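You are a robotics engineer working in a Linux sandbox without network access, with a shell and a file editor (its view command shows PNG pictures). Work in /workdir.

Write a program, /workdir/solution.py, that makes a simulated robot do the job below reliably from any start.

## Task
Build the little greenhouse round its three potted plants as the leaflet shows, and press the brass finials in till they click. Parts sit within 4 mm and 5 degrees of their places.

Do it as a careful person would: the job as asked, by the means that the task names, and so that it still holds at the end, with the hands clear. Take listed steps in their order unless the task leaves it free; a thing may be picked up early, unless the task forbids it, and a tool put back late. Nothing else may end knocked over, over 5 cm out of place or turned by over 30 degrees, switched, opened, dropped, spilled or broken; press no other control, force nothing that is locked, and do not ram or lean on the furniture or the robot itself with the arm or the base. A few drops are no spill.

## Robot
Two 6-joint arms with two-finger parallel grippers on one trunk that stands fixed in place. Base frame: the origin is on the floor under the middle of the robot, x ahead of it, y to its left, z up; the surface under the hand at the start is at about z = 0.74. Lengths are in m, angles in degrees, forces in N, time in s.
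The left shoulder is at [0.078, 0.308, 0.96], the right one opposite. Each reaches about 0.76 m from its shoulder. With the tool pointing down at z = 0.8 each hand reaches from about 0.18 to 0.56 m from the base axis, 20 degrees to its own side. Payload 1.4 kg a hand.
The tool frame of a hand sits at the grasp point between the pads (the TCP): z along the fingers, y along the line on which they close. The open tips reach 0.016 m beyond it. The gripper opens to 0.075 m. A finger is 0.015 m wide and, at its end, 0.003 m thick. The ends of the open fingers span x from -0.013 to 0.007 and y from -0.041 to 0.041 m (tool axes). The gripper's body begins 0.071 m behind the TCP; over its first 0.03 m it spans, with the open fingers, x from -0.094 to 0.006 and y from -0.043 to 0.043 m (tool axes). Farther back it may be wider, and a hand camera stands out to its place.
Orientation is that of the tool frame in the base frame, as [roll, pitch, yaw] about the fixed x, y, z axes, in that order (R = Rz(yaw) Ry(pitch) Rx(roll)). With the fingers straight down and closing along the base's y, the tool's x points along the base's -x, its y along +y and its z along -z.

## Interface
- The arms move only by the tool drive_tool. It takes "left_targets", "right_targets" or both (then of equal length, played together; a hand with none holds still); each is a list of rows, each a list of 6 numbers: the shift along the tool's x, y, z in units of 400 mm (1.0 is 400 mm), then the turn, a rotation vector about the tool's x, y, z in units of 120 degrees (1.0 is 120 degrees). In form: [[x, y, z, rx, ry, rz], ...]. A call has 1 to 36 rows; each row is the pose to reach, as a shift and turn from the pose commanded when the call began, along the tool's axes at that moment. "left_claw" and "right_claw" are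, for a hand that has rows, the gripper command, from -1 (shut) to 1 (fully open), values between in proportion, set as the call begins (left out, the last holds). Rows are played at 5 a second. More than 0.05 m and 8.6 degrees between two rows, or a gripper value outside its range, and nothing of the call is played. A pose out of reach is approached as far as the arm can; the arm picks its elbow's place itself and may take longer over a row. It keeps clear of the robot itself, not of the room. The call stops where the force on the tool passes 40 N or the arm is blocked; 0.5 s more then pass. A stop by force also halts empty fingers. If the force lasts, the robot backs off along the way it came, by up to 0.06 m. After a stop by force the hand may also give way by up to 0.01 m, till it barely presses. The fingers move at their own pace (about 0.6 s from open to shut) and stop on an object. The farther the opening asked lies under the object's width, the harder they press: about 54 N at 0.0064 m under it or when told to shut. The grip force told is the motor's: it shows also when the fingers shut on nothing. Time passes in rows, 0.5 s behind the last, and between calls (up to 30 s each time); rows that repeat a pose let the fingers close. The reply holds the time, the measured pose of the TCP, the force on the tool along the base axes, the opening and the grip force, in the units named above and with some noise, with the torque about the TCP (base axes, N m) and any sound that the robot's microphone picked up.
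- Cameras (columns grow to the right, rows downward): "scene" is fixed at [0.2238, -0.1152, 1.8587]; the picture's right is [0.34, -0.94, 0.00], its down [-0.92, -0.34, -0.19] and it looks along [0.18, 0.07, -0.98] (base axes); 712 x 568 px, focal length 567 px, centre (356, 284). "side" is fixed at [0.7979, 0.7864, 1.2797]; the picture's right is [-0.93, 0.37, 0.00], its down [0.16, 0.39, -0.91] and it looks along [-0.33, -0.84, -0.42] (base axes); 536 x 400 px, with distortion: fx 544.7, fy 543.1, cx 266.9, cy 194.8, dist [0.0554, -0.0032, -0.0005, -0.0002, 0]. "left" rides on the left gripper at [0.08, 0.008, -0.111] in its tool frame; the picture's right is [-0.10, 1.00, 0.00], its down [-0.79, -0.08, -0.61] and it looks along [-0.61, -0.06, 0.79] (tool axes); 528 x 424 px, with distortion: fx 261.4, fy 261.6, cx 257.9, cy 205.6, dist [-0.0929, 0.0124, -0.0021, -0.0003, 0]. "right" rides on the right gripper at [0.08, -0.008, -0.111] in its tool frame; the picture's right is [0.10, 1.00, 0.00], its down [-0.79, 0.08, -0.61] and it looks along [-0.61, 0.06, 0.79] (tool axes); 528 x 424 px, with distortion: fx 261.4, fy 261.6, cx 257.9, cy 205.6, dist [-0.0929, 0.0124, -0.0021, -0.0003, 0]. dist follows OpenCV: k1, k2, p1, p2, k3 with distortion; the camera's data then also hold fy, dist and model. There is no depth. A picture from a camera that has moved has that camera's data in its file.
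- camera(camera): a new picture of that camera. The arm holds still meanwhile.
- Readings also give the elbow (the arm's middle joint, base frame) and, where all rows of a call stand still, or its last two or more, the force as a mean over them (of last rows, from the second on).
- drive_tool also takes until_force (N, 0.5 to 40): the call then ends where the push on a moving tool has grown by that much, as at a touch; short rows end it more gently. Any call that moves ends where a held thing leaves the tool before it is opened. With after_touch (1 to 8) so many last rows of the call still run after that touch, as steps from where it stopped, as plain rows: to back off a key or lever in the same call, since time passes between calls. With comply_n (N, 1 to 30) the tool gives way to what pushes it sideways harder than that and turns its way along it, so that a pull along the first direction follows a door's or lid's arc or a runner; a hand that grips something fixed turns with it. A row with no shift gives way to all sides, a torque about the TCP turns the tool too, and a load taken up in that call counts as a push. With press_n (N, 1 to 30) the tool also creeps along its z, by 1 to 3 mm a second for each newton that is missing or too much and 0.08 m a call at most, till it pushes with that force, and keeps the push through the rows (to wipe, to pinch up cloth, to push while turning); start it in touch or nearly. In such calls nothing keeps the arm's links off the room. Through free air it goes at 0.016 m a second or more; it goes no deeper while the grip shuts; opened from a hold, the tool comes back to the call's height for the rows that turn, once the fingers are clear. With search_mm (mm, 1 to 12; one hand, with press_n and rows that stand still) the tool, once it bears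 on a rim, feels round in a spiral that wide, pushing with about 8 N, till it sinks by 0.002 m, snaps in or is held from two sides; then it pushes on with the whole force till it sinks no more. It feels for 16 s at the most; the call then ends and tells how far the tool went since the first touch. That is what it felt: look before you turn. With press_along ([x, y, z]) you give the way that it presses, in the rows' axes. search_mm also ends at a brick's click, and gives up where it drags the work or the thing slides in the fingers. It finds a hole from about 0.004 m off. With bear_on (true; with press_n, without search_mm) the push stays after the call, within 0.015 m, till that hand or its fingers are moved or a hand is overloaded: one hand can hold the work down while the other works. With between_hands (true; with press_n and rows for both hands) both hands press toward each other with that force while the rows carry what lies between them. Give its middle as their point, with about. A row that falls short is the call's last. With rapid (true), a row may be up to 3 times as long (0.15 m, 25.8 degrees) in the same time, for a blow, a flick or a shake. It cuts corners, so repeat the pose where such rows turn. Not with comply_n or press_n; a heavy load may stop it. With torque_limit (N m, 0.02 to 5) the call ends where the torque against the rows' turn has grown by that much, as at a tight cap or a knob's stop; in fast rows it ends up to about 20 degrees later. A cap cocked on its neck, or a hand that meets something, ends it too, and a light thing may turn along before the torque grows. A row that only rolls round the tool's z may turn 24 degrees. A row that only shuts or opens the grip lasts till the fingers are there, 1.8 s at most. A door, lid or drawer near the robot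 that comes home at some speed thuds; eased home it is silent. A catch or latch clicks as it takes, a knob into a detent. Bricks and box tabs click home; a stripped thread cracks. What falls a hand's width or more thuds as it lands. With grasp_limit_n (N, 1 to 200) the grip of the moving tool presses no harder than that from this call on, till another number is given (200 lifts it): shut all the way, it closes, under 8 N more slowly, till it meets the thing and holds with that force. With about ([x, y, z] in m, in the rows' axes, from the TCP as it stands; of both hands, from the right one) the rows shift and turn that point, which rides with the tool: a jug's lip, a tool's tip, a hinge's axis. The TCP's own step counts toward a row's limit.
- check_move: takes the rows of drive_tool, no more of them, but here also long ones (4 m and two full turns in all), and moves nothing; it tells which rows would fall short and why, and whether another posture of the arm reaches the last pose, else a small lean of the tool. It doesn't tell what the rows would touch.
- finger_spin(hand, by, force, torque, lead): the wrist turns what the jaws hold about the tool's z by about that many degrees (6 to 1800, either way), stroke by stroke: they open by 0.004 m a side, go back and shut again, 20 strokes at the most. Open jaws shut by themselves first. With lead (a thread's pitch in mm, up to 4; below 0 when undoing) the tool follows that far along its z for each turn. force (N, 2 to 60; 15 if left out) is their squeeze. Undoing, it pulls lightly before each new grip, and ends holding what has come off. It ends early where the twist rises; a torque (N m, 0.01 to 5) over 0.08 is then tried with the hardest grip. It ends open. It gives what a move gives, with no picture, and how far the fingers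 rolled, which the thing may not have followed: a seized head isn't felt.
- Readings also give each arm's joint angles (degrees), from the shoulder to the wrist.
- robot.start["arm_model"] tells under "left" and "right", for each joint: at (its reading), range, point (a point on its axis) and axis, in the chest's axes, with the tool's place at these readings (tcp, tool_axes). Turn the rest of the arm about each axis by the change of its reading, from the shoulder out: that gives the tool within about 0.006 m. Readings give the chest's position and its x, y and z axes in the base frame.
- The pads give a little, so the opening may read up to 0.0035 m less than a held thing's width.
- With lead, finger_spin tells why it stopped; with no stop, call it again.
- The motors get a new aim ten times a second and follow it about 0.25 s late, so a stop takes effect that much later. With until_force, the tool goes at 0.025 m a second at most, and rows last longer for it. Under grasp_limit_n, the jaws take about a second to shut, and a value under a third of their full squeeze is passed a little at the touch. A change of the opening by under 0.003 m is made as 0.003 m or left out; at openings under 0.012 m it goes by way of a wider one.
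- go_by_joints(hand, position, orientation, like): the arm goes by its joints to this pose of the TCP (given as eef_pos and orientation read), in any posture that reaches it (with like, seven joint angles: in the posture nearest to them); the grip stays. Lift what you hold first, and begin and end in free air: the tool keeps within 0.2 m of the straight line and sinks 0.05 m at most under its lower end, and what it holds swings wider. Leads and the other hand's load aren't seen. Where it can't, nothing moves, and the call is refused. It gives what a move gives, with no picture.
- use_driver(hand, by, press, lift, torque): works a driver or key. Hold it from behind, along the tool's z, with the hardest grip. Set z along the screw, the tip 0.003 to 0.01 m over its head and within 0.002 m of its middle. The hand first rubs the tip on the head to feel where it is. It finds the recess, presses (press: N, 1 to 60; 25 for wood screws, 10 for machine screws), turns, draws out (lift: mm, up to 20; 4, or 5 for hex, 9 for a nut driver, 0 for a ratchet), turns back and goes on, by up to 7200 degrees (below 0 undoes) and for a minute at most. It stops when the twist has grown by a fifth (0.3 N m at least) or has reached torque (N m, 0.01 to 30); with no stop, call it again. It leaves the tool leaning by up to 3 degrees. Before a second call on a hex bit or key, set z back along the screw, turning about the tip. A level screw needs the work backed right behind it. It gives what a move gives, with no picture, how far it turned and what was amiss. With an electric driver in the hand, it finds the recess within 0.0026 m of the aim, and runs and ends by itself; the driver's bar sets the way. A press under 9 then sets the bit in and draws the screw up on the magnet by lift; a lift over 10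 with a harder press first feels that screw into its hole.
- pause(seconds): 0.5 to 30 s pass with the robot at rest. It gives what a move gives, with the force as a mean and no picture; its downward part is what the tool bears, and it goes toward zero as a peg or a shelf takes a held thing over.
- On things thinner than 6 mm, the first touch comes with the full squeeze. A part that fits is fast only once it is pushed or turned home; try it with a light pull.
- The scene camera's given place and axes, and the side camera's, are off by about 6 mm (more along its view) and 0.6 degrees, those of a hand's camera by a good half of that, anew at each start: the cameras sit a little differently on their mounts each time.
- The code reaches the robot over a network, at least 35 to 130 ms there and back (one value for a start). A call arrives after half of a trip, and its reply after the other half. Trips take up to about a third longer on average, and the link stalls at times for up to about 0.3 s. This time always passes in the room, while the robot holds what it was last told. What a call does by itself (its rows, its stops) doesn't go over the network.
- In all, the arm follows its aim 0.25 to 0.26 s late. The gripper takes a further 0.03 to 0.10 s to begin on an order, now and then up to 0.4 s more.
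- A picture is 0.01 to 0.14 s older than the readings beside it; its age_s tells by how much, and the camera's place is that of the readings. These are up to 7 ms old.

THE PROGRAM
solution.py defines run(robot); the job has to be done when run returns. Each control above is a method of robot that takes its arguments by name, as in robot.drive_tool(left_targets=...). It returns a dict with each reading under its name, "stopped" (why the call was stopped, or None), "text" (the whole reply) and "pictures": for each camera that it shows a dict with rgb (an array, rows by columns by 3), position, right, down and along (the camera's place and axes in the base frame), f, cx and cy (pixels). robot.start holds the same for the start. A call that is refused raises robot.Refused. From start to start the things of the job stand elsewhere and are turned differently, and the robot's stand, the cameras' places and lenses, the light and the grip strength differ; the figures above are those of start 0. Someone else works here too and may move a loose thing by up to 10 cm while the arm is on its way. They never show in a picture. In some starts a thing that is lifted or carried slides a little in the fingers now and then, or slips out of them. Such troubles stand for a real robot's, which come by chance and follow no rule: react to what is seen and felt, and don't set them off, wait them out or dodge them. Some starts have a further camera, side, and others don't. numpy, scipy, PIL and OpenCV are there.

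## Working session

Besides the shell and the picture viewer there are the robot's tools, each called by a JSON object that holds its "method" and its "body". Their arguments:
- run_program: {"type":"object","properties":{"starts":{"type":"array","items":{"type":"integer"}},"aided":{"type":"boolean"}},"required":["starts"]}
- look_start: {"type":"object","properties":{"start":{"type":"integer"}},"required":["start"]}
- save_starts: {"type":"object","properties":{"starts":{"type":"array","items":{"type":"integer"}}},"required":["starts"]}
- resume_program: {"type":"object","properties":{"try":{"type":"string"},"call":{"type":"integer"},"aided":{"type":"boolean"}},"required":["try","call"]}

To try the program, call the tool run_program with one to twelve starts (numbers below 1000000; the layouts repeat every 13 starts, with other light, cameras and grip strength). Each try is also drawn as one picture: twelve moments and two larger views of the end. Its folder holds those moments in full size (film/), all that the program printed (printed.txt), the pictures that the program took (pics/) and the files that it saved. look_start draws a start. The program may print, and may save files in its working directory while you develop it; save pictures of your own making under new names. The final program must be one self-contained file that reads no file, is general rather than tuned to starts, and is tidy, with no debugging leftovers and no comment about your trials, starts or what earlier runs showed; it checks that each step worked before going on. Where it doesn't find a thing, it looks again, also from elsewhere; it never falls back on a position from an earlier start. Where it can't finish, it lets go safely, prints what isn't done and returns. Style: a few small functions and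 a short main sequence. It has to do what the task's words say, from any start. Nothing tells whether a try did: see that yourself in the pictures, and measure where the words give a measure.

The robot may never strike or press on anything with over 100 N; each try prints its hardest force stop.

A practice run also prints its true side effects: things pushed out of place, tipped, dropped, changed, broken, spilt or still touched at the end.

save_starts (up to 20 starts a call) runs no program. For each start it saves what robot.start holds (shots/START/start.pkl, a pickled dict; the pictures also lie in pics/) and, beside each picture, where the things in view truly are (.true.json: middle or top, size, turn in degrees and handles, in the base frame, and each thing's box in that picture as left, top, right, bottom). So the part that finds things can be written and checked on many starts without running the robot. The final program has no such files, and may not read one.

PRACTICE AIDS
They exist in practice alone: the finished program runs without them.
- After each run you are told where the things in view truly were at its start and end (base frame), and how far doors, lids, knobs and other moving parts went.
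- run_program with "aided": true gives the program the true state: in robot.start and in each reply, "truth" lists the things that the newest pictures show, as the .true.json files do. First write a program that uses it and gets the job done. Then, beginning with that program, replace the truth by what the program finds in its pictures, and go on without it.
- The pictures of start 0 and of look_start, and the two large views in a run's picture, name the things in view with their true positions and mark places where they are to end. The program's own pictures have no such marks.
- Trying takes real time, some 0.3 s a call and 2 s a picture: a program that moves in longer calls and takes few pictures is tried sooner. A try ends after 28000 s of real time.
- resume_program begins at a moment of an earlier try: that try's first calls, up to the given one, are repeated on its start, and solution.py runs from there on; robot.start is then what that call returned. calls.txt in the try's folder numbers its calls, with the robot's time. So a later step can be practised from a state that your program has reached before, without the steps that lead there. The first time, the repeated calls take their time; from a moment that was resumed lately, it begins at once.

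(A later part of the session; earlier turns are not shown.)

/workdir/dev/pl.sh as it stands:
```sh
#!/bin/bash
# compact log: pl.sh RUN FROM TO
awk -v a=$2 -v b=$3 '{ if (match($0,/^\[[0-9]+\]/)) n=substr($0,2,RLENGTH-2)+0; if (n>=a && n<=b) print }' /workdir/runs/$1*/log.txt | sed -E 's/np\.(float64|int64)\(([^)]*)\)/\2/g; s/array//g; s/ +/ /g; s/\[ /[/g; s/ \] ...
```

```bash
cd /workdir; cat src/b_vis.py; ls runs | tail -20; ls dev
```

```text
# ---------------------------------------------------------------- solid models and fitting them to pictures

COLOURS = dict(white=(205, 205, 196), mat=(94, 128, 107), wood=(178, 140, 92), table=(135, 110, 85), hole=(45, 38, 30),
               frame=(48, 60, 56), brass=(150, 120, 55), grey=(150, 148, 148), finger=(45, 46, 50), blue=(68, 102, 155),
               red=(155, 97, 67), yellow=(188, 172, 78), glass=(1, 1, 1), unknown=(130, 120, 105), paper=(165, 160, 150),
               clutter=(1, 1, 1), aloe=(52, 76, 44), moss=(82, 132, 54), houseleek=(95, 99, 88))
MATERIAL = {name: i for i, name in enumerate(COLOURS)}  # from clutter on, things whose outlines are of no use


def tones(rgb):
    """Colour as log brightness (played down, since shade changes it) and two log colour ratios."""
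    r, g, b = np.moveaxis(np.log(np.asarray(rgb, np.float32) + 12), -1, 0)
    return np.stack([0.15 * (r + g + b), r - g, 0.7 * (b - 0.5 * (r + g))], -1)


TONES = tones(list(COLOURS.values()))


class Shape:
    """A union of convex solids, each a (lower outline, upper outline, material) in mm. Glass is felt but not seen."""

    def __init__(self, solids):
        planes, edges = [], []
        for a, b, material in solids:
            a, b = a / 1000, b / 1000
            a2, b2 = np.roll(a, -1, 0), np.roll(b, -1, 0)
            normals = unit(np.vstack([np.cross(b2 - a, b - a2), np.cross(a, a2).sum(0), np.cross(b, b2).sum(0)]))
            points = np.vstack([a, a[0], b[0]])
            normals *= np.sign(((points - np.vstack([a, b]).mean(0)) * normals).sum(1))[:, None]
            normals = np.vstack([normals] + [n for n in np.r_[np.eye(3), -np.eye(3)] if (normals @ n).max() < 0.97])
            planes.append(np.c_[normals, (normals @ np.vstack([a, b]).T).max(1)])
            edges += [np.stack(pair, 1) for pair in ((a, a2), (b, b2), (a, b)) if material != "glass"]
        self.starts = np.cumsum([0] + [len(p) for p in planes[:-1]])
        self.owner = np.repeat(np.arange(len(planes)), [len(p) for p in planes])
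        self.planes, self.edges = np.vstack(planes), np.vstack(edges)
        self.material = np.array([MATERIAL[m] for _, _, m in solids])
        self.corners = np.vstack([np.vstack(solid[:2]) for solid in solids]) / 1000
        self.low, self.high = self.corners.min(0), self.corners.max(0)
        self.middle = (self.low + self.high) / 2

    def cast(self, origin, rays):
        """Distance to the first solid on each ray, and the plane that is met there."""
        slope = rays @ self.planes[:, :3].T
        t = (self.planes[:, 3] - self.planes[:, :3] @ origin) / np.where(np.abs(slope) < 1e-9, 1e-9, slope)
        entering = np.where(slope <= -1e-9, t, -np.inf)
        enter = np.maximum.reduceat(entering, self.starts, 1)
        leave = np.minimum.reduceat(np.where(slope > -1e-9, t, np.inf), self.starts, 1)
        enter[(enter > leave) | (enter < 0) | (self.material == MATERIAL["glass"])] = np.inf
        first = enter.argmin(1)
        return enter.min(1), np.where(self.owner == first[:, None], entering, -np.inf).argmax(1)

    def distance(self, points):
        """How far points lie outside the shape, at least; negative inside."""
        heights = self.planes[:, :3].astype(np.float32) @ points.T.astype(np.float32) - self.planes[:, 3:].astype(np.float32)
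        return np.min([part.max(0) for part in np.split(heights, self.starts[1:])], 0)


def slab(outline, lo, hi, material, axis=2):
    """A convex outline drawn out along an axis."""
    outline = np.asarray(outline, float)
    return np.insert(outline, axis, lo, 1), np.insert(outline, axis, hi, 1), material


def rectangle(x0, x1, y0, y1):
    return np.array([[x0, y0], [x1, y0], [x1, y1], [x0, y1]], float)


def block(x, y, wx, wy, z0, z1, material):
    return slab(rectangle(x - wx / 2, x + wx / 2, y - wy / 2, y + wy / 2), z0, z1, material)


def circle(x, y, radius, n=16):
    angles = (np.arange(n) + 0.5) * 2 * np.pi / n
    return np.c_[np.cos(angles), np.sin(angles)] * radius * 2 / (1 + np.cos(np.pi / n)) + (x, y)


def turned(profile, material, outline=circle(0, 0, 1)):
    """Stacked cones through a list of (height, radius)."""
    return [(np.insert(outline * r0, 2, z0, 1), np.insert(outline * r1, 2, z1, 1), material)
            for (z0, r0), (z1, r1) in zip(profile, profile[1:]) if z1 > z0]


class Body:
    """Something with a pose in its parent's frame, and a doubt (covariance of shift and turn) about that pose."""

    def __init__(self, name, shape=None, parent=None, local=None):
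        self.name, self.shape = name, shape
        self.put(parent, np.eye(4) if local is None else local)

    def put(self, parent, local, doubt=None):
        self.parent, self.local, self.expected, self.doubt = parent, local.copy(), local.copy(), doubt

    @property
    def pose(self):
        return self.local if self.parent is None else self.parent.pose @ self.local

    def hangs_on(self, other):
        return self is other or (self.parent is not None and self.parent.hangs_on(other))


def doubt(millimetres, degrees):
    return np.diag(np.r_[np.ones(3) * millimetres / 1000, np.radians(np.ones(3) * degrees)] ** 2)


def cast(bodies, origin, rays):
    """Distance, material and surface normal of what each ray meets first."""
    depth = np.full(len(rays), np.inf)
    material = np.full(len(rays), MATERIAL["unknown"])
    normal = np.zeros((len(rays), 3))
    for body in bodies:
        T, shape = body.pose, body.shape
        o, d = (origin - T[:3, 3]) @ T[:3, :3], rays @ T[:3, :3] + 1e-12
        t0, t1 = (shape.low - o) / d, (shape.high - o) / d
        near = np.flatnonzero(np.maximum(np.minimum(t0, t1).max(1), 0) <= np.minimum(np.maximum(t0, t1).min(1), depth))
        if len(near):
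            t, plane = shape.cast(o, d[near])
            hit = t < depth[near]
            near, plane = near[hit], plane[hit]
            depth[near], material[near] = t[hit], shape.material[shape.owner[plane]]
            normal[near] = shape.planes[plane, :3] @ T[:3, :3].T
    return depth, material, normal


def sample(image, uv):
    flat = uv.reshape(len(uv), -1, 2).astype(np.float32)
    return cv2.remap(image, flat, None, cv2.INTER_LINEAR, borderMode=cv2.BORDER_REPLICATE).reshape(*uv.shape[:-1], -1)


class View:
    """A picture, its lens, and the body that stands for its camera."""

    def __init__(self, picture, eye):
        self.eye, self.lost = eye, False
        self.rgb = cv2.GaussianBlur(picture["rgb"].astype(np.float32), (0, 0), 0.6)
        self.tones = tones(self.rgb)
        self.focal = np.array([picture["f"], picture.get("fy", picture["f"])])
        self.centre = np.array([picture["cx"], picture["cy"]]) - 0.5
        self.dist = np.array(picture.get("dist", np.zeros(5)), float)
        self.size = np.array(self.rgb.shape[1::-1])

    def project(self, points):
        T = self.eye.pose
        c = (points - T[:3, 3]) @ T[:3, :3]
        x, y = np.moveaxis(c[..., :2] / np.maximum(c[..., 2:], 1e-4), -1, 0)
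        k1, k2, p1, p2, _ = self.dist
        r2 = np.minimum(x * x + y * y, 3)
        radial = 1 + r2 * (k1 + k2 * r2)
        x, y = np.clip(x, -3, 3), np.clip(y, -3, 3)
        bent = [x * radial + 2 * p1 * x * y + p2 * (r2 + 2 * x * x), y * radial + p1 * (r2 + 2 * y * y) + 2 * p2 * x * y]
        return np.stack(bent, -1) * self.focal + self.centre

    def rays(self, uv):
        flat = ((np.asarray(uv, float) - self.centre) / self.focal).reshape(-1, 1, 2)
        rays = np.c_[cv2.undistortPoints(flat, np.eye(3), self.dist)[:, 0], np.ones(len(flat))]
        return rays / np.linalg.norm(rays, axis=1, keepdims=True) @ self.eye.pose[:3, :3].T

    def inside(self, uv, border=4):
        return np.all((uv > border) & (uv < self.size - 1 - border), -1)


class Outline:
    """Points on the edges of a body that a view should show, with the change of tone expected across them."""

    def __init__(self, view, body, scene, spacing=4.0):
        self.view, self.body = view, body
        T, origin, edges = body.pose, view.eye.pose[:3, 3], body.shape.edges
        ends = apply(T, edges)
        span = ends[:, 1] - ends[:, 0]
        part = np.clip(((origin - ends[:, 0]) * span).sum(1) / np.maximum((span * span).sum(1), 1e-12), 0, 1)
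        distance = np.linalg.norm(ends[:, 0] + part[:, None] * span - origin, axis=1)
        count = np.minimum(np.linalg.norm(span, axis=1) / distance * view.focal[0] / spacing + 0.75, 120).astype(int)
        edge = np.repeat(np.arange(len(edges)), count)
        along = (np.arange(len(edge)) - np.repeat(np.cumsum(count) - count, count) + 0.5) / count[edge]
        points = ends[edge, 0] + along[:, None] * span[edge]
        uv = view.project(points)
        tangent = view.project(points + span[edge] * (0.25 / count[edge])[:, None]) - uv
        length = np.linalg.norm(tangent, axis=1)
        keep = view.inside(uv) & (length > spacing / 20)
        points, uv = points[keep], uv[keep]
        normal = tangent[keep, ::-1] * (-1, 1) / length[keep, None]
        keep, change, sure = self.visible(points, uv, normal, scene) if len(uv) else (np.zeros(0, bool), np.zeros((0, 3)), np.zeros(0))
        self.points, self.normal = apply(inv(T), points[keep]), normal[keep]
        self.change, self.sure = change[keep], sure[keep]
        self.share = 1 / np.maximum(0.5 * (norm(uv[keep, None] - uv[keep]) < 0.9 * spacing).sum(1), 1)
        self.worth = self.sure * self.share
        self.leeway = np.clip(0.0006 * view.focal[0] / norm(points[keep] - origin), 1.2, 2.0)

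    def visible(self, points, uv, normal, scene):
        view, origin = self.view, self.view.eye.pose[:3, 3]
        distance = np.linalg.norm(points - origin, axis=1)
        rays = (points - origin) / distance[:, None]
        aside = view.rays(uv + normal) - view.rays(uv)
        both = np.vstack([rays - 0.25 * aside, rays + 0.25 * aside])
        depth, material, facing = (a.reshape(2, len(uv), *a.shape[1:]) for a in cast(scene, origin, both))
        near = np.minimum(depth, 9) - distance
        off_plane = np.abs(near * (facing * rays).sum(2))
        own = (off_plane < 0.0017 * distance) & (np.abs(near) < 0.06 * distance)
        keep = own.any(0) & (own | (near > 0)).all(0)
        keep &= np.all(material < MATERIAL["clutter"], 0)
        alike = material[0] == material[1]
        keep &= ~alike | ((facing[0] * facing[1]).sum(1) < 0.8) | (off_plane.max(0) > 0.003)
        tone = TONES[material]
        tone[..., 0] += 0.13 * facing[..., 2]
        change = tone[1] - tone[0]
        size = np.linalg.norm(change, axis=1)
        sure = np.where(alike, 0.3, np.where(np.any(material >= MATERIAL["unknown"], 0), 0.5, 1)) * np.clip(size / 0.25, 0.1, 1)
        return keep, change / np.maximum(size, 1e-6)[:, None], sure

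    def thinned(self, every):
        few = copy.copy(self)
        for name in ("points", "normal", "change", "sure", "worth"):
            setattr(few, name, getattr(self, name)[::every])
        return few

    def pixels(self):
        return self.view.project(apply(self.body.pose, self.points))

    def likeness(self, uv):
        """How much the picture looks like each edge at the pixels given for it (points x tries x 2)."""
        step = 1.5 * self.normal[:, None]
        change = sample(self.view.tones, uv + step) - sample(self.view.tones, uv - step)
        size = np.linalg.norm(change, axis=2)
        agree = np.maximum((change * self.change[:, None]).sum(2), 0)
        sure = self.sure[:, None]
        return (sure * agree + (1 - sure) * 0.4 * size) / (size + 0.12)

    def measure(self, reach):
        """Where the picture has each edge, in pixels along its normal, and the weight of that finding."""
        uv, n = self.pixels(), self.normal[:, None]
        offsets = np.arange(-reach - 1, reach + 1.01, 0.5)
        line = uv[:, None] + offsets[:, None] * n
        colour = sum(sample(self.view.rgb, line + k * n[..., ::-1] * (1, -1)) for k in (-1.2, 0, 1.2)) / 3
        slope = np.linalg.norm(colour[:, 2:] - colour[:, :-2], axis=2)
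        before, here, after = slope[:, :-2], slope[:, 1:-1], slope[:, 2:]
        score = self.likeness(line[:, 2:-2]) * ((here >= before) & (here > after)) * here / (here + 3)
        best = (score * np.exp(-(offsets[2:-2] / reach) ** 2)).argmax(1)
        a, b, c, score = (v[np.arange(len(uv)), best] for v in (before, here, after, score))
        found = offsets[2:-2][best] + 0.25 * np.clip((c - a) / np.maximum(2 * b - a - c, 1e-6), -1, 1)
        self.target = (uv * self.normal).sum(1) + found
        self.found, self.weight = score > 0.2, self.share * score ** 2

    def misses(self):
        return self.target - (self.pixels() * self.normal).sum(1)

    def motion(self, free):
        """Pixel motion of the points for a small shift and turn of each free body (points x 2 x unknowns)."""
        points = apply(self.body.pose, self.points)
        uv = self.view.project(points)
        by_shift = np.stack([self.view.project(points + 1e-5 * e) - uv for e in np.eye(3)], -1) / 1e-5
        columns = np.zeros((len(uv), 2, 6 * len(free)))
        for i, body in enumerate(free):
            sign = int(self.body.hangs_on(body)) - int(self.view.eye.hangs_on(body))
            if sign:
                T = body.pose
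                by_turn = np.cross((points - T[:3, 3])[:, None], by_shift)
                columns[..., 6 * i:6 * i + 6] = sign * np.concatenate([by_shift @ T[:3, :3], by_turn @ T[:3, :3]], 2)
        return columns


def support(lines):
    """The share of some outlines that the pictures bear out."""
    for o in lines:
        o.measure(2.0)
    good = sum(o.worth @ ((np.abs(o.misses()) < o.leeway) & o.found) for o in lines)
    return good / (sum(o.worth.sum() for o in lines) + 2)


def outlines(views, bodies, scene, spacing=4.0):
    found = [Outline(view, body, scene, spacing) for view in views for body in bodies]
    return [o for o in found if len(o.points) > 2]


def rough_fit(body, lines, unsure=None):
    """Try poses on a grid within the body's doubt, along the motions that show most, and keep the best."""
    if not lines:
        return
    root = np.linalg.cholesky(body.doubt if unsure is None else unsure)
    motions = [o.motion([body]) @ root for o in lines]
    across = np.vstack([np.einsum("ni,nij->nj", o.normal, m) * np.sqrt(o.worth)[:, None] for o, m in zip(lines, motions)])
    _, spread, modes = np.linalg.svd(across / np.sqrt(sum(o.worth.sum() for o in lines)), full_matrices=False)
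    every = 1 + sum(len(o.points) for o in lines) // 250
    some, best = [(o.thinned(every), m[::every]) for o, m in zip(lines, motions)], np.zeros((1, 6))
    for group, width, most, keep in (((0, 1, 2), 3.0, 11, 40), ((0, 1, 2), 0.18, 2, 6), ((3, 4), 3.0, 8, 3), ((0, 1, 2), 0.5, 3, 1)):
        if max(group) < len(spread):
            steps = [np.linspace(-width, width, 2 * int(min(width * spread[k] / 0.7, most)) + 1) * (width * spread[k] > 0.7) for k in group]
            tries = (best[:, None] + np.stack(np.meshgrid(*steps), -1).reshape(-1, len(group)) @ modes[list(group)]).reshape(-1, 6)
            score = sum(o.likeness(o.pixels()[:, None] + (m @ tries.T).transpose(0, 2, 1)).T @ o.worth for o, m in some)
            best = tries[np.argsort(score * (0.008 * (tries ** 2).sum(1) - 1))[:keep]]
    body.local = body.local @ nudge(root @ best[0])


def fine_fit(free, lines, reaches=(4.0, 3.0, 2.0)):
    """Robust least squares on the edges and the doubts; gives the covariance that is left."""
    prior = np.zeros((6 * len(free),) * 2)
    for i, body in enumerate(free):
        prior[6 * i:6 * i + 6, 6 * i:6 * i + 6] = np.linalg.inv(body.doubt)
    for reach in reaches:
        for o in lines:
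            o.measure(reach)
        slopes = [np.einsum("ni,nij->nj", o.normal, o.motion(free)) for o in lines]
        for scale in (reach / 2, reach / 3, reach / 4):
            H, g = prior.copy(), -prior @ np.concatenate([twist_of(inv(b.expected) @ b.local) for b in free])
            for o, J in zip(lines, slopes):
                miss = o.misses()
                w = o.weight / (1 + (miss / scale) ** 2) * 1.5
                H += J.T @ (J * w[:, None])
                g += J.T @ (miss * w)
            step = np.linalg.solve(H, g)
            for i, body in enumerate(free):
                body.local = body.local @ nudge(step[6 * i:6 * i + 6])
    return np.linalg.inv(H)
012_start1
013_start1
014_start1
015_start1
016_start1
017_start1
018_start1
019_start1
020_start1
021_start1
022_start0
022_start2
022_start3
022_start4
023_start0
023_start2
023_start3
023_start4
024_start4
025_start0
b1.py
b2.py
build.py
bundle1.pkl
c1.py
c2.py
c3.pkl
c3.py
c4.py
c5.py
cfg.json
d1.py
d2.py
d3.py
devarm.py
e1.py
e2.py
e3.py
e4.py
e5.py
e6.py
e7.py
f1.py
found0.pkl
found1.pkl
found10.pkl
found11.pkl
found2.pkl
found3.pkl
found4.pkl
found5.pkl
found6.pkl
found7.pkl
found8.pkl
found9.pkl
g1.py
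g2.py
g3.py
g4.py
g5.py
g6.py
harness.py
j1.py
j2.py
k1.py
k2.py
k3.py
kin.py
m.py
m1.py
o1.py
o2.py
o3.py
off.py
pl.sh
poses1.pkl
pshapes.py
rp.py
sub.py
sv.py
t1.py
view.py
vis.py
x1.py
x2.py
x3.py
x4.py
x5.py
x6.py
x7.py
```

```bash
cd /workdir; grep -n "===\|Trying\|END" runs/023_start2/log.txt | cut -c1-120; cat dev/off.py dev/g3.py dev/rp.py dev/m.py
```

```text
9:[38] === 0 red t=69 real=54
16:[49] Trying again: the red has slipped out.
32:[86] === 1 blue t=140 real=111
47:[119] === 2 yellow t=192 real=152
64:[153] === 3 post t=237 real=193
82:[195] === 4 post t=301 real=244
136:[302] Trying again: the post does not go in.
148:[328] === 5 post t=506 real=432
166:[364] === 6 post t=558 real=475
183:[402] === 7 wide t=612 real=522
206:[469] === 8 wide t=690 real=590
243:[598] === 9 narrow t=871 real=744
265:[656] === 10 narrow t=953 real=818
285:[709] === 11 eaves t=1026 real=892
301:[745] === 12 gable t=1083 real=939
319:[794] === 13 gable t=1152 real=1001
334:[830] === 14 ridge t=1210 real=1053
384:[953] Trying again: the ridge does not go in.
400:[997] === 15 finial t=1503 real=1399
415:[1052] Trying again: the finial does not go in.
428:[1077] === 16 finial t=1626 real=1515
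446:[1131] === 17 roof t=1701 real=1580
450:[1135] Trying again: the roof is not where it was seen.
464:[1160] Trying again: the roof is not where it was seen.
471:[1191] Trying again: the roof has slipped out.
479:[1224] Trying again: the roof has slipped out.
486:[1255] Trying again: the roof has slipped out.
488:[1255] END 17 t=1886 real=1743
"""offline shop from saved starts"""
import time,sys,pickle,json,glob
for f in sorted(glob.glob('/workdir/src/[a-h]_*.py')): exec(compile(open(f).read(),f,'exec'))
np.set_printoptions(precision=2,suppress=True,linewidth=200)
NAMES={'corner post':'post','wide pane':'wide','narrow pane':'narrow','gable':'gable','eaves frame':'eaves','ridge bar':'ridge','roof pane':'roof','small aloe pot':'blue','small moss pot':'red','small houseleek pot':'yellow'}
def truth(start):
    T={}
    for f in glob.glob(f'/workdir/shots/{start%13}/pics/*.true.json'):
        for t in json.load(open(f))['things']: T[(t['name'],tuple(t['centre']))]=t
    w=max(t['centre'] for t in T.values() if t['name']=='wide pane')
    K=pose((w[0]-.11,w[1]-.225,.749))
    return K,[(NAMES[t['name']],inv(K)@pose((*t['centre'][:2],t['foot_top_z'][0]),turn(Z,t['yaw']+90.))) for t in T.values()]
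class Fake:
    def __init__(s,start): s.start=pickle.load(open(f'/workdir/shots/{start%13}/start.pkl','rb'))
def offline(start):
    shop=Shop(Fake(start));K,L=truth(start);shop.mat.put(None,K)
    shop.parts=[Part(n,shop.mat,pose(p),doubt(.5,.5)) for n,p in RACKED]+[Part(n,shop.mat,T,doubt(1,1)) for n,T in L if n in LOOSE]
    rng=np.random.default_rng(start)
    for n in ('roof','roof','finial','finial')[sum(p.name=='roof' for p in shop.parts):]:
        while 1:
            T=pose((rng.uniform(-.22,.1),rng.uniform(-.35,.35),.006*(n=='finial')),turn(Z,rng.uniform(0,360))@(turn(Y,90.) if n=='finial' else np.eye(3)))
            if clearance(carried(pose(.012*Z)@K@T,KINDS[n].balls)[None],shop.standing())[0]>.008:break
        shop.parts.append(Part(n,shop.mat,T,doubt(1,1)))
    return shop
def overlay(view,bodies,scene,s=2):
    im=cv2.resize(np.clip(view.rgb[...,::-1],0,255).astype(np.uint8),None,fx=s,fy=s,interpolation=cv2.INTER_CUBIC)
    for o in outlines([view],bodies,scene,3/s*1.5):
        for u in o.pixels(): cv2.circle(im,tuple(((u+.5)*s*16-8).astype(int)),8,(255,0,255),-1,cv2.LINE_AA,4)
    return im
def parked(start):
    L=pickle.load(open(f'/workdir/runs/009_start{start}/log.pkl','rb'));shop=Shop(Fake(start))
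    for a in shop.arms: a.reading=a.aim=L[a.hand,0.075][2];a.update()
    return shop,L
def real(start):
    shop=Shop(Fake(start));K,L=truth(start);shop.mat.put(None,K)
    shop.parts=[Part(n,shop.mat,T,doubt(1,1)) for n,T in pickle.load(open(f'/workdir/dev/found{start}.pkl','rb'))]
    return shop
exec(open('/workdir/dev/off.py').read())
for start in map(int,sys.argv[1:]):
    shop=real(start);s=f'START {start} {shop.mat.pose[:2,3]}';t0=time.time()
    for name,place,depth in STEPS:
        res=[];some=[p for p in shop.parts if p.name==name and p.home is None]
        for part in some:
            plan=Plan(shop,part,place,depth/1000)
            c,_,*g=plan.first_grip()
            if np.isfinite(c): res.append((c,part,plan,g))
        if not some: s+=f' | MISSING {name}';continue
        if not res: s+=f' | FAIL {name} {part.local[:2,3]*1000}';part=some[0]
        else:
            c,part,plan,(arm,g,way)=min(res,key=lambda r:r[0]);t=f' | {name} {c:.1f}{arm.hand[0]} t{np.degrees(np.arccos(np.clip(-(part.pose@g.poses[0])[2,2],-1,1))):.0f}'+f' skew{g.skews[0]:.0f}'*bool(g.skews[0]);c0=c
            for k in range(4):
                c,what,how=plan.onward(arm,g)[0];t+=f' >{what} {c:.1f}'
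                if what!='pass':break
                arm,g=shop.other(arm),how
            if what=='place': t+=f' t{np.degrees(np.arccos(np.clip(-(how[0]@g.poses[0])[2,2],-1,1))):.0f}'+f' drop{how[1]*1000:.0f}'*bool(how[1])
            if c0>4.5 or k or what!='place': s+=t
        part.put(shop.mat,place,doubt(.5,.5));part.home=place
    print(s,f'({time.time()-t0:.0f}s)',flush=True)
"""replay looks: rp.py RUNDIR N..."""
exec(open('/workdir/dev/off.py').read()); exec(open('/workdir/dev/harness.py').read())
def replay(run,n,prep=None):
    blob,hands,w,pics=pickle.load(open(f'{run}/look{n:04d}.pkl','rb'))
    shop=Shop(Fake(1));restore(shop,blob);views=[]
    def view(arm):
        p=dict(pics[hands.index(arm.hand)]);p['rgb']=cv2.imdecode(p['rgb'],1);v=View(p,arm.eye);v.raw=p['rgb'];views.append(v);return v
    shop.view=view;part=shop.parts[w] if w is not None else None
    if prep: prep(shop,part)
    P=part.local if part else None;t=time.time()
    shop.look([shop.arms[HANDS.index(h)] for h in hands],part);t=time.time()-t
    if part: print(n,part.name,f'{part.shown:.2f}',[(round(support(L),2),int(sum(o.worth.sum() for o in L))) for L in [outlines([v],[part],shop.everything(),2.4) for v in views]],twist_of(inv(P)@part.local)*U,f'{t:.1f}s')
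    return shop,views,part
if __name__=='__main__':
    run=glob.glob('/workdir/runs/'+sys.argv[1]+'*')[0];ims=[]
    for n in map(int,sys.argv[2:]):
        shop,views,part=replay(run,n)
        ims.append(np.hstack([overlay(v,[shop.mat,shop.base]+shop.parts,shop.everything())[:600] for v in views]))
    w=max(i.shape[1] for i in ims);cv2.imwrite('/tmp/a.jpg',np.vstack([np.pad(i,((0,0),(0,w-i.shape[1]),(0,0))) for i in ims[:2]]))
"""montage of saved look overlays: m.py RUN N..."""
import sys,glob,cv2,numpy as np
run=glob.glob('/workdir/runs/'+sys.argv[1]+'*')[0];ims=[]
for n in sys.argv[2:]:
    im=cv2.imread(f'{run}/look{int(n):04d}.jpg')
    for k in range(im.shape[1]//1056):
        t=cv2.resize(im[:,k*1056:(k+1)*1056],None,fx=.7,fy=.7,interpolation=cv2.INTER_AREA);cv2.putText(t,n,(5,25),0,.8,(0,255,255),2);ims.append(t)
ims+=[0*ims[0]]*(len(ims)%2)
cv2.imwrite('/tmp/a.jpg',np.vstack([np.hstack(ims[i:i+2]) for i in range(0,len(ims),2)]))
```

```bash
cd /workdir; bash dev/pl.sh 023_start2 195 330; python dev/m.py 023_start2 $(ls runs/023_start2/look02[23]*.jpg | sed 's/.*look0*//; s/.jpg//' | head -2)
```

```text
[195] look r [0.3 0 0.5] l [0 -0.1 0] post 0.87 [0 0 -0.2 0.1 -0.1 0]
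[195] DONE post [0 0 -0.2 -0.1 -0.1 0]
[195] === 4 post t=301 real=244
[195] take ('post', 'left', 'at', ([-20.2, 365.1, 1.2]), 'tilt', 60.0, 'skew', 0, ([-2.6, 0 , 107.5]))
[198] look l [0.8 -1.2 1.7] post 0.91 [0 0 0 0 0 0]
[200] look l [0 -0.4 -0.5] post 0.85 [0 0.1 -0.1 0.1 0 0]
[202] look l [1.2 -0.7 1.5] post 0.75 [0 0 0 0 0 0]
[205] settle True 2 [-0.3 -0.9 1.4] [-0.4 0 -0.7] n 0.8 bend 124
[207] set_in_place ('left', 'opening', 17.2, 'tilt', 60.0, 'drop', 0.0)
[215] look l [-1.8 0.1 -3.7] r [0.1 1.1 0.9] post 0.82 [0.2 -0.1 0.4 -0.1 -0.3 -0.9]
[219] settle True 4 [0 0.6 -0.7] [0 -0.1 -0.4] n 0.6 bend 39
[221] look l [2.1 1.5 0.4] r [-0.1 0.1 0.1] post 0.83 [-0.1 0 0.1 0 0 -0.1]
[222] settle True 1 [-0.2 0.7 -1.3] [0 0 -0.4] n 0.6 bend 39
[223] dip 13.3 [-0.4 0.4 -6.3] F [-1.4 1.9 1.2]
[224] dip 9.0 [0.5 -0.4 -0.5] F [-2.7 2. 1.3]
[225] dip 10.5 [0.2 -0.2 0] F [-2.8 3.2 1.3]
[227] sink False 2 [[-2.1, 3.2, -5.7]] F [3.9 -2.3 1.9]
[230] look l [-0.8 0.1 -1.2] r [-0.1 0.2 0] post 0.81 [-0.3 0.1 0 0.1 -0.1 -0.2]
[236] settle True 6 [0.4 -0.1 2.] [0.5 -0.8 -0.4] n 0.8 bend 40
[238] look l [0.6 0.8 -0.6] r [0 0.1 0.1] post 0.83 [0 0 0 0 0 0]
[239] dip 9.4 [-0.7 0.2 -5.7] F [-3.7 2. 0.9]
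[240] dip 5.7 [-0.1 0 -0.1] F [-3. 2.2 1.7]
[241] dip 7.6 [0.1 -0.1 -0.3] F [-5.9 4.5 0.9]
[243] sink False 2 [[-0.9, 1.1, -3.5]] F [2.3 -1.6 1.5]
[246] look l [0.3 0 0.3] r [0 0.1 0] post 0.85 [-0.3 0 0.2 0 0.1 0]
[247] dip 14.6 [-1. 0.9 -10.2] F [-2.7 2.8 0.9]
[248] dip 6.4 [0 0 0] F [0 0.6 1.6]
[249] dip 8.3 [0 0 0] F [-2. 2.1 2.5]
[251] sink False 2 [[-0.6, 0.6, -3.4]] F [0.4 -1. 1.1]
[254] look l [-1. -0.6 -0.4] r [0 0.1 0.1] post 0.84 [-0.1 0 0 0 0.1 -0.1]
[256] settle True 2 [0.2 0.5 -2.] [-0.1 -0.8 -0.9] n 0.9 bend 39
[257] dip 14.1 [-0.7 0.7 -9.] F [-1.8 2.2 -0.7]
[258] dip 7.1 [0.1 0 -0.7] F [-0.8 1.4 1.4]
[259] dip 8.4 [-0.1 0 -0.4] F [-3.4 3.9 2.3]
[261] sink False 2 [[-3.3, 3.9, -5.6]] F [3.2 -2. 1.5]
[264] look l [-0.5 0.3 -1.2] r [0 0.1 0.1] post 0.85 [0 0.1 0.1 0 0 0]
[266] settle True 2 [0.2 0.6 -0.8] [0.2 -0.1 0] n 0.8 bend 40
[267] dip 12.8 [-0.6 0.5 -7.7] F [-3.5 3.2 1.]
[268] dip 7.1 [0 0 0] F [-1.3 1.2 1.6]
[269] dip 9.1 [0 0 -0.4] F [-2.6 2.9 1.4]
[271] sink False 2 [[-1.8, 2.7, -5.4]] F [-0.9 1.1 -0.5]
[274] look l [0.5 0 0.7] r [0.1 0.1 0.2] post 0.87 [0.1 0.1 0.2 0.1 0 0]
[276] settle True 2 [-0.3 0.9 -2.8] [0.2 -0.6 -0.4] n 0.9 bend 38
[278] look l [-0.5 -0.1 -0.4] r [0 0 0] post 0.85 [-0.1 0 -0.1 0 0 0]
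[280] settle True 2 [-1.2 0.3 -2.2] [0.1 -0.4 -0.6] n 1.0 bend 38
[281] dip 14.2 [-0.9 0.6 -8.4] F [-1.4 1.8 1.9]
[282] dip 7.9 [-0.1 -0.1 -0.2] F [-1.5 1.6 1.6]
[283] dip 9.7 [0.1 -0.1 -0.4] F [-2.9 3.3 2.1]
[285] sink False 2 [[-2.6, 1.8, -5.6]] F [2.3 -0.9 0.5]
[288] look l [0.1 0.4 -0.7] r [0 0.1 0.1] post 0.85 [-0.2 0.1 -0.2 0 0.1 0.1]
[292] settle True 4 [0.4 0.4 0.9] [0.2 0.2 -0.3] n 0.8 bend 41
[293] dip 11.1 [-0.9 0.6 -7.1] F [-4. 4.3 2.4]
[294] dip 5.9 [0 0 -0.1] F [-3.6 2.7 1.8]
[295] dip 7.9 [0 0 -0.2] F [-2.8 2.8 2.]
[297] sink False 2 [[-7.1, 6.3, -5.6]] F [3.7 -1.7 -0.5]
[300] look l [-0.2 0.4 -1.3] r [0 0.1 0.1] post 0.85 [-0.2 0 0 0 0.1 0]
[302] Trying again: the post does not go in.
[302] set_in_place ('left', 'opening', 17.2, 'tilt', 60.0, 'drop', 0.0)
[308] look l [0.1 -0.3 0.9] r [0.2 0.3 0.7] post 0.87 [0.1 0 0.2 0 -0.2 0.1]
[314] settle True 6 [0.2 -0.4 2.] [0.6 -0.4 -0.4] n 0.7 bend 41
[316] look l [-0.2 0.4 -1.4] r [0 0 0.2] post 0.84 [0.1 0 -0.1 0 0 0]
[317] dip 8.5 [-0.4 0.4 -5.5] F [-2.6 3.3 1.5]
[318] dip 4.9 [-0.1 0 -0.4] F [-5. 3.5 1.4]
[319] dip 6.5 [-0.2 0.1 -2.4] F [-1.1 1.5 1.]
[320] sink True 1 [[1.9, 0.0, 0.0]] F [-3.3 4.7 1.1]
[323] look l [1.3 0.4 0.3] r [-0.1 0 0] post 0.78 [0 0 -0.1 0 0 -0.1]
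[328] look l [-1.1 -0.4 -0.3] r [0 0 0.1] post 0.87 [-0.1 -0.3 0.4 0 -0.2 0]
[328] DONE post [-0.3 0.1 0.4 -0.2 0 0]
[328] === 5 post t=506 real=432
[328] take ('post', 'left', 'at', ([39.5, 365.2, 1.]), 'tilt', 45.0, 'skew', 0, ([-2.1, 0 , 77.1]))
```

View /tmp/a.jpg

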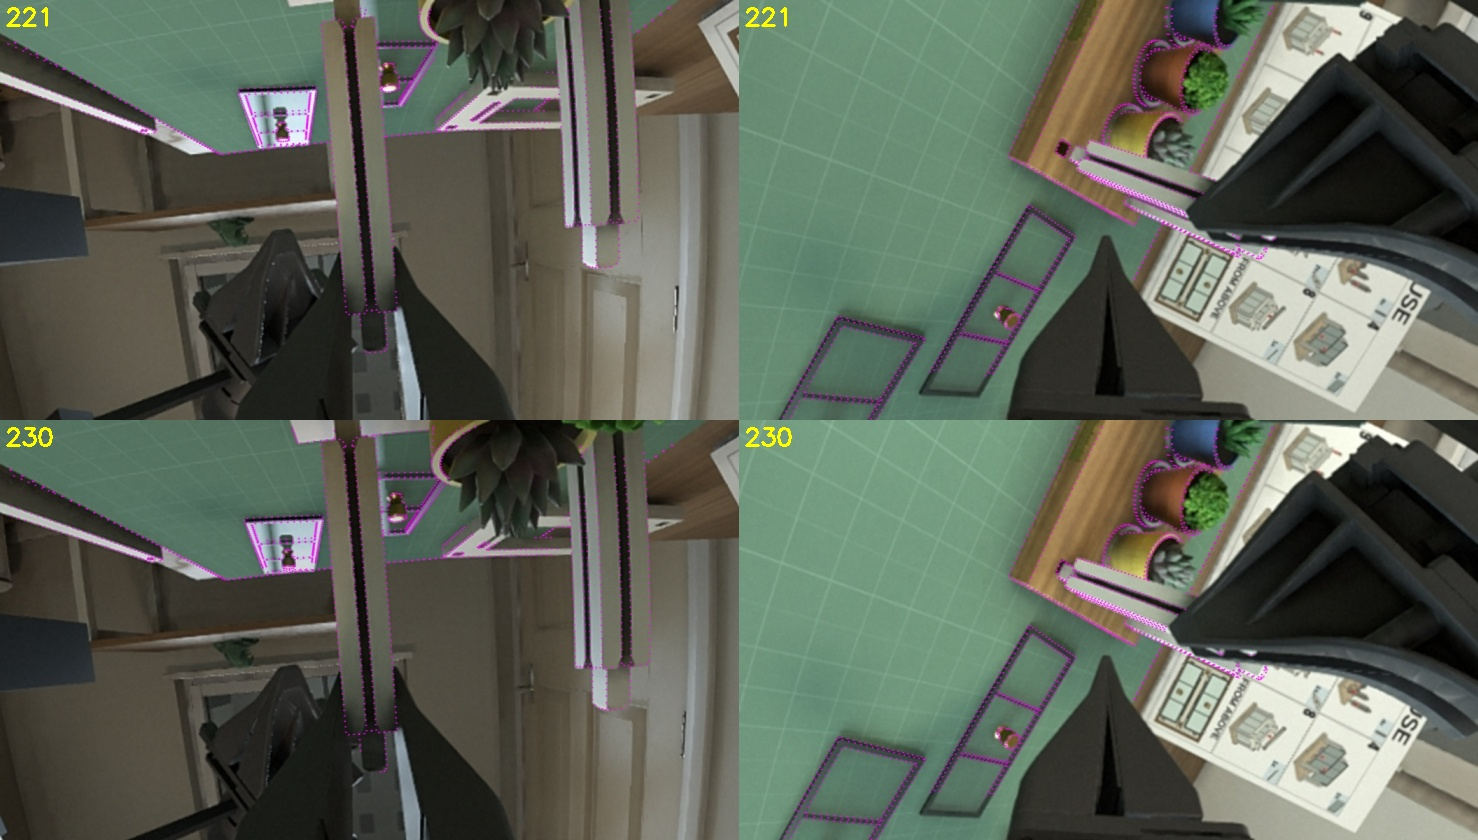

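```bash
cd /workdir; grep -ln "search_mm\|press_n" dev/*.py runs/*/*.txt runs/*/solution.py 2>/dev/null | head; ls runs/023_start2 | grep -v "look\|step"; ls runs | head -40; bash dev/pl.sh 023_start2 830 955
```

```text
dev/x3.py
calls.txt
film
film.png
log.pkl
log.txt
pics
printed.txt
solution.py
002_start10
003_start1
004_start4
004_start9
005_start9
006_start1
007_start1
008_start1
009_start0
009_start1
009_start10
009_start11
009_start2
009_start3
009_start4
009_start5
009_start6
009_start7
009_start8
009_start9
010_start1
011_start1
012_start1
013_start1
014_start1
015_start1
016_start1
017_start1
018_start1
019_start1
020_start1
021_start1
022_start0
022_start2
022_start3
022_start4
023_start0
023_start2
023_start3
023_start4
[830] look r [-0.1 -0.1 0.7] l [0 0 0.1] gable 0.67 [-0.2 -1. -0.1 0.2 0.1 0.3]
[830] DONE gable [-0.4 0.9 0.2 0.1 -0.2 0.3]
[830] === 14 ridge t=1210 real=1053
[830] take ('ridge', 'right', 'at', ([-233.9, -179.4, -8.7]), 'tilt', 30.0, 'skew', 0, ([0 , 24.5, 18.8]))
[833] look r [3.3 2.2 0.6] ridge 0.99 [-0.1 0 0 0 0 -0.1]
[835] look r [-0.1 -0.1 0] ridge 0.99 [0 0 0 0.1 0.1 0]
[837] look r [0.2 -0.7 0.1] ridge 0.99 [0 0.1 0.1 0.1 0 0]
[839] look r [0.2 0 0.2] ridge 0.99 [-0.1 0 -0.1 0 0 0]
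[849] settle True 9 [0.3 0 -0.8] [-0.3 -0.9 0.3] n 1.0 bend 118
[851] set_in_place ('right', 'opening', 11.1, 'tilt', 29.0, 'drop', 0.0)
[857] look r [0.3 0.3 2.3] l [-0.5 -1.1 -0.3] ridge 0.71 [0.2 -0.7 5.3 -1.1 0 -0.5]
[857] set_in_place ('right', 'opening', 11.1, 'tilt', 28.0, 'drop', 0.0)
[863] look r [0.2 -0.4 -0.3] l [0.4 -0.4 0] ridge 0.70 [0.1 1.2 0.5 1.6 -0.1 -0.1]
[867] settle True 4 [0 0.2 -2.] [0 -1. 0.2] n 0.8 bend 40
[869] look r [-0.1 0.4 0.7] l [-0.2 -0.1 0.1] ridge 0.68 [0 -0.3 -0.2 0.3 0 0]
[870] dip 14.7 [-0.2 0 -6.9] F [-2.7 0.3 2.2]
[871] dip 9.8 [0 0.5 -0.1] F [-5.7 -0.1 2.9]
[872] dip 11.6 [0.5 1.7 0.4] F [-6.1 -0.3 2.3]
[874] sink False 2 [[-3.6, -1.3, -9.0], [-2.7, -1.3, -7.1]] F [-3.5 0.4 2.]
[877] look r [0.2 -0.5 0.6] l [-0.2 -0.3 0] ridge 0.69 [0 -0.2 -0.1 -0.2 -0.1 0]
[878] settle True 1 [0.1 -0.2 2.1] [-0.5 -0.4 -0.1] n 0.7 bend 42
[879] dip 10.6 [-0.2 0 -2.1] F [-1.7 -0.1 3.2]
[880] dip 10.6 [-0.2 1. 0.2] F [-3.9 -0.1 3.1]
[881] dip 13.4 [-0.1 1.5 0.5] F [-3.2 0.2 4.4]
[885] sink False 4 [[-2.4, -0.9, -8.5], [-3.1, -1.0, -6.9]] F [-1.5 -0.8 2.4]
[888] look r [0.1 0 0.5] l [-0.4 -0.3 0] ridge 0.71 [0 -0.1 0 0 -0.1 0]
[893] settle True 5 [-0.2 -0.1 1.4] [0.1 0.1 -0.2] n 0.7 bend 43
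[894] dip 10.7 [0 0 -3.4] F [-3.1 0.6 2.4]
[895] dip 9.3 [-0.1 0.2 -0.2] F [-1. 0.7 2.6]
[896] dip 11.1 [0.1 0.7 -0.2] F [-3.3 -0.9 2.8]
[898] sink False 2 [[-2.4, 0.2, -7.2], [-2.6, 0.2, -6.6]] F [-3.3 -0.1 2.2]
[901] look r [0 -0.1 0.5] l [-0.3 -0.2 -0.1] ridge 0.70 [-0.1 0.5 -0.8 1.3 0 -0.1]
[907] settle True 6 [-0.2 -0.1 0.6] [1. -0.3 -0.3] n 0.9 bend 41
[908] dip 12.5 [-0.4 0.2 -5.] F [-0.6 -1. 2.6]
[909] dip 9.6 [0 0.1 0] F [-0.7 -0.4 2.7]
[910] dip 11.5 [0.2 0.7 0.1] F [-3.2 -0.6 3.3]
[912] sink False 2 [[0.1, -0.7, -8.0], [-0.4, -0.7, -7.2]] F [0.7 -0.9 2.7]
[915] look r [0.1 -0.1 0.8] l [-0.4 -0.5 0.2] ridge 0.69 [-0.1 0 -1.3 1.2 0.1 -0.1]
[916] settle True 1 [0.2 -0.3 -2.1] [0.9 0.4 -0.1] n 0.8 bend 42
[917] dip 15.1 [0 -0.1 -7.3] F [-1.5 -0.3 2.4]
[918] dip 9.8 [-0.1 0.2 0] F [-2.6 -0.9 4.]
[919] dip 11.8 [0 0.8 0.1] F [-3. -0.9 3.6]
[921] sink False 2 [[-2.0, -0.1, -8.6], [-1.4, -0.1, -7.7]] F [-4.3 -0.1 -0.1]
[924] look r [0.1 -0.2 0] l [-0.1 -0.1 -0.1] ridge 0.71 [0 0 0.1 0.5 0 -0.1]
[929] settle True 5 [0.4 0 2.5] [-0.4 0.6 0] n 0.9 bend 46
[930] dip 10.0 [-0.9 0.3 -7.8] F [-2.5 0.1 1.1]
[934] sink False 4 [[-1.4, -1.1, -8.8], [-1.0, -1.1, -8.2]] F [-4.6 -0.6 2.3]
[937] look r [0 -0.3 0.7] l [0 -0.2 0] ridge 0.72 [-0.2 0 -0.6 0.5 0.4 -0.1]
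[941] sink False 4 [[-1.2, -0.8, -9.5], [-1.1, -0.8, -8.5]] F [-6.4 -0.5 3.]
[944] look r [-0.1 -0.1 0.5] l [0.3 0 -0.2] ridge 0.67 [0 -0.1 0.2 0.2 0 0]
[948] sink False 4 [[-0.3, -0.2, -9.4], [0.3, -0.2, -8.6]] F [-5.9 -0.7 1.2]
[951] look r [-0.1 0.1 0.4] l [-0.3 -0.3 0.1] ridge 0.64 [0 0.1 -0.2 0 0 0]
[953] Trying again: the ridge does not go in.
[953] hand_over right
```

```bash
cd /workdir; cat dev/sv.py | head -30; python dev/m.py 023_start2 857 877; grep -n "search_mm\|press_n" dev/x3.py
```

```text
"""support view: sv.py RUN N  (green = borne out, red = not)"""
exec(open('/workdir/dev/rp.py').read().split("if __name__=='__main__':\n    run=")[0])
run=glob.glob('/workdir/runs/'+sys.argv[1]+'*')[0];ims=[]
for n in map(int,sys.argv[2:]):
  shop,views,part=replay(run,n)
  for v in views:
    L=outlines([v],[part],shop.everything(),2.4);support(L)
    c=v.project(part.middle()[None])[0];uv=v.project(apply(part.pose,part.shape.corners));r=int(np.clip(np.abs(uv-c).max()*1.2,40,200));s=350/r
    M=np.array([[s,0,350-s*c[0]],[0,s,350-s*c[1]]]);im=cv2.warpAffine(v.raw[...,::-1],M,(700,700),flags=cv2.INTER_CUBIC)
    for o in L:
        for u,m,f,l,w in zip(o.pixels(),o.misses(),o.found,o.leeway,o.worth):
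            cv2.circle(im,tuple((M@np.r_[u,1]*16).astype(int)),int(10+24*w),(0,200,0) if f and abs(m)<l else (0,0,255),-1,cv2.LINE_AA,4)
    ims.append(im[100:600])
cv2.imwrite('/tmp/a.jpg',np.hstack(ims[:2]) if len(ims)<4 else np.vstack([np.hstack(ims[:2]),np.hstack(ims[2:4])]))
13:r=shop.call('drive_tool',right_targets=[[0]*6]*15,press_n=15);print(r['text'][-700:]);show('press');print(REC.t-t0)
```

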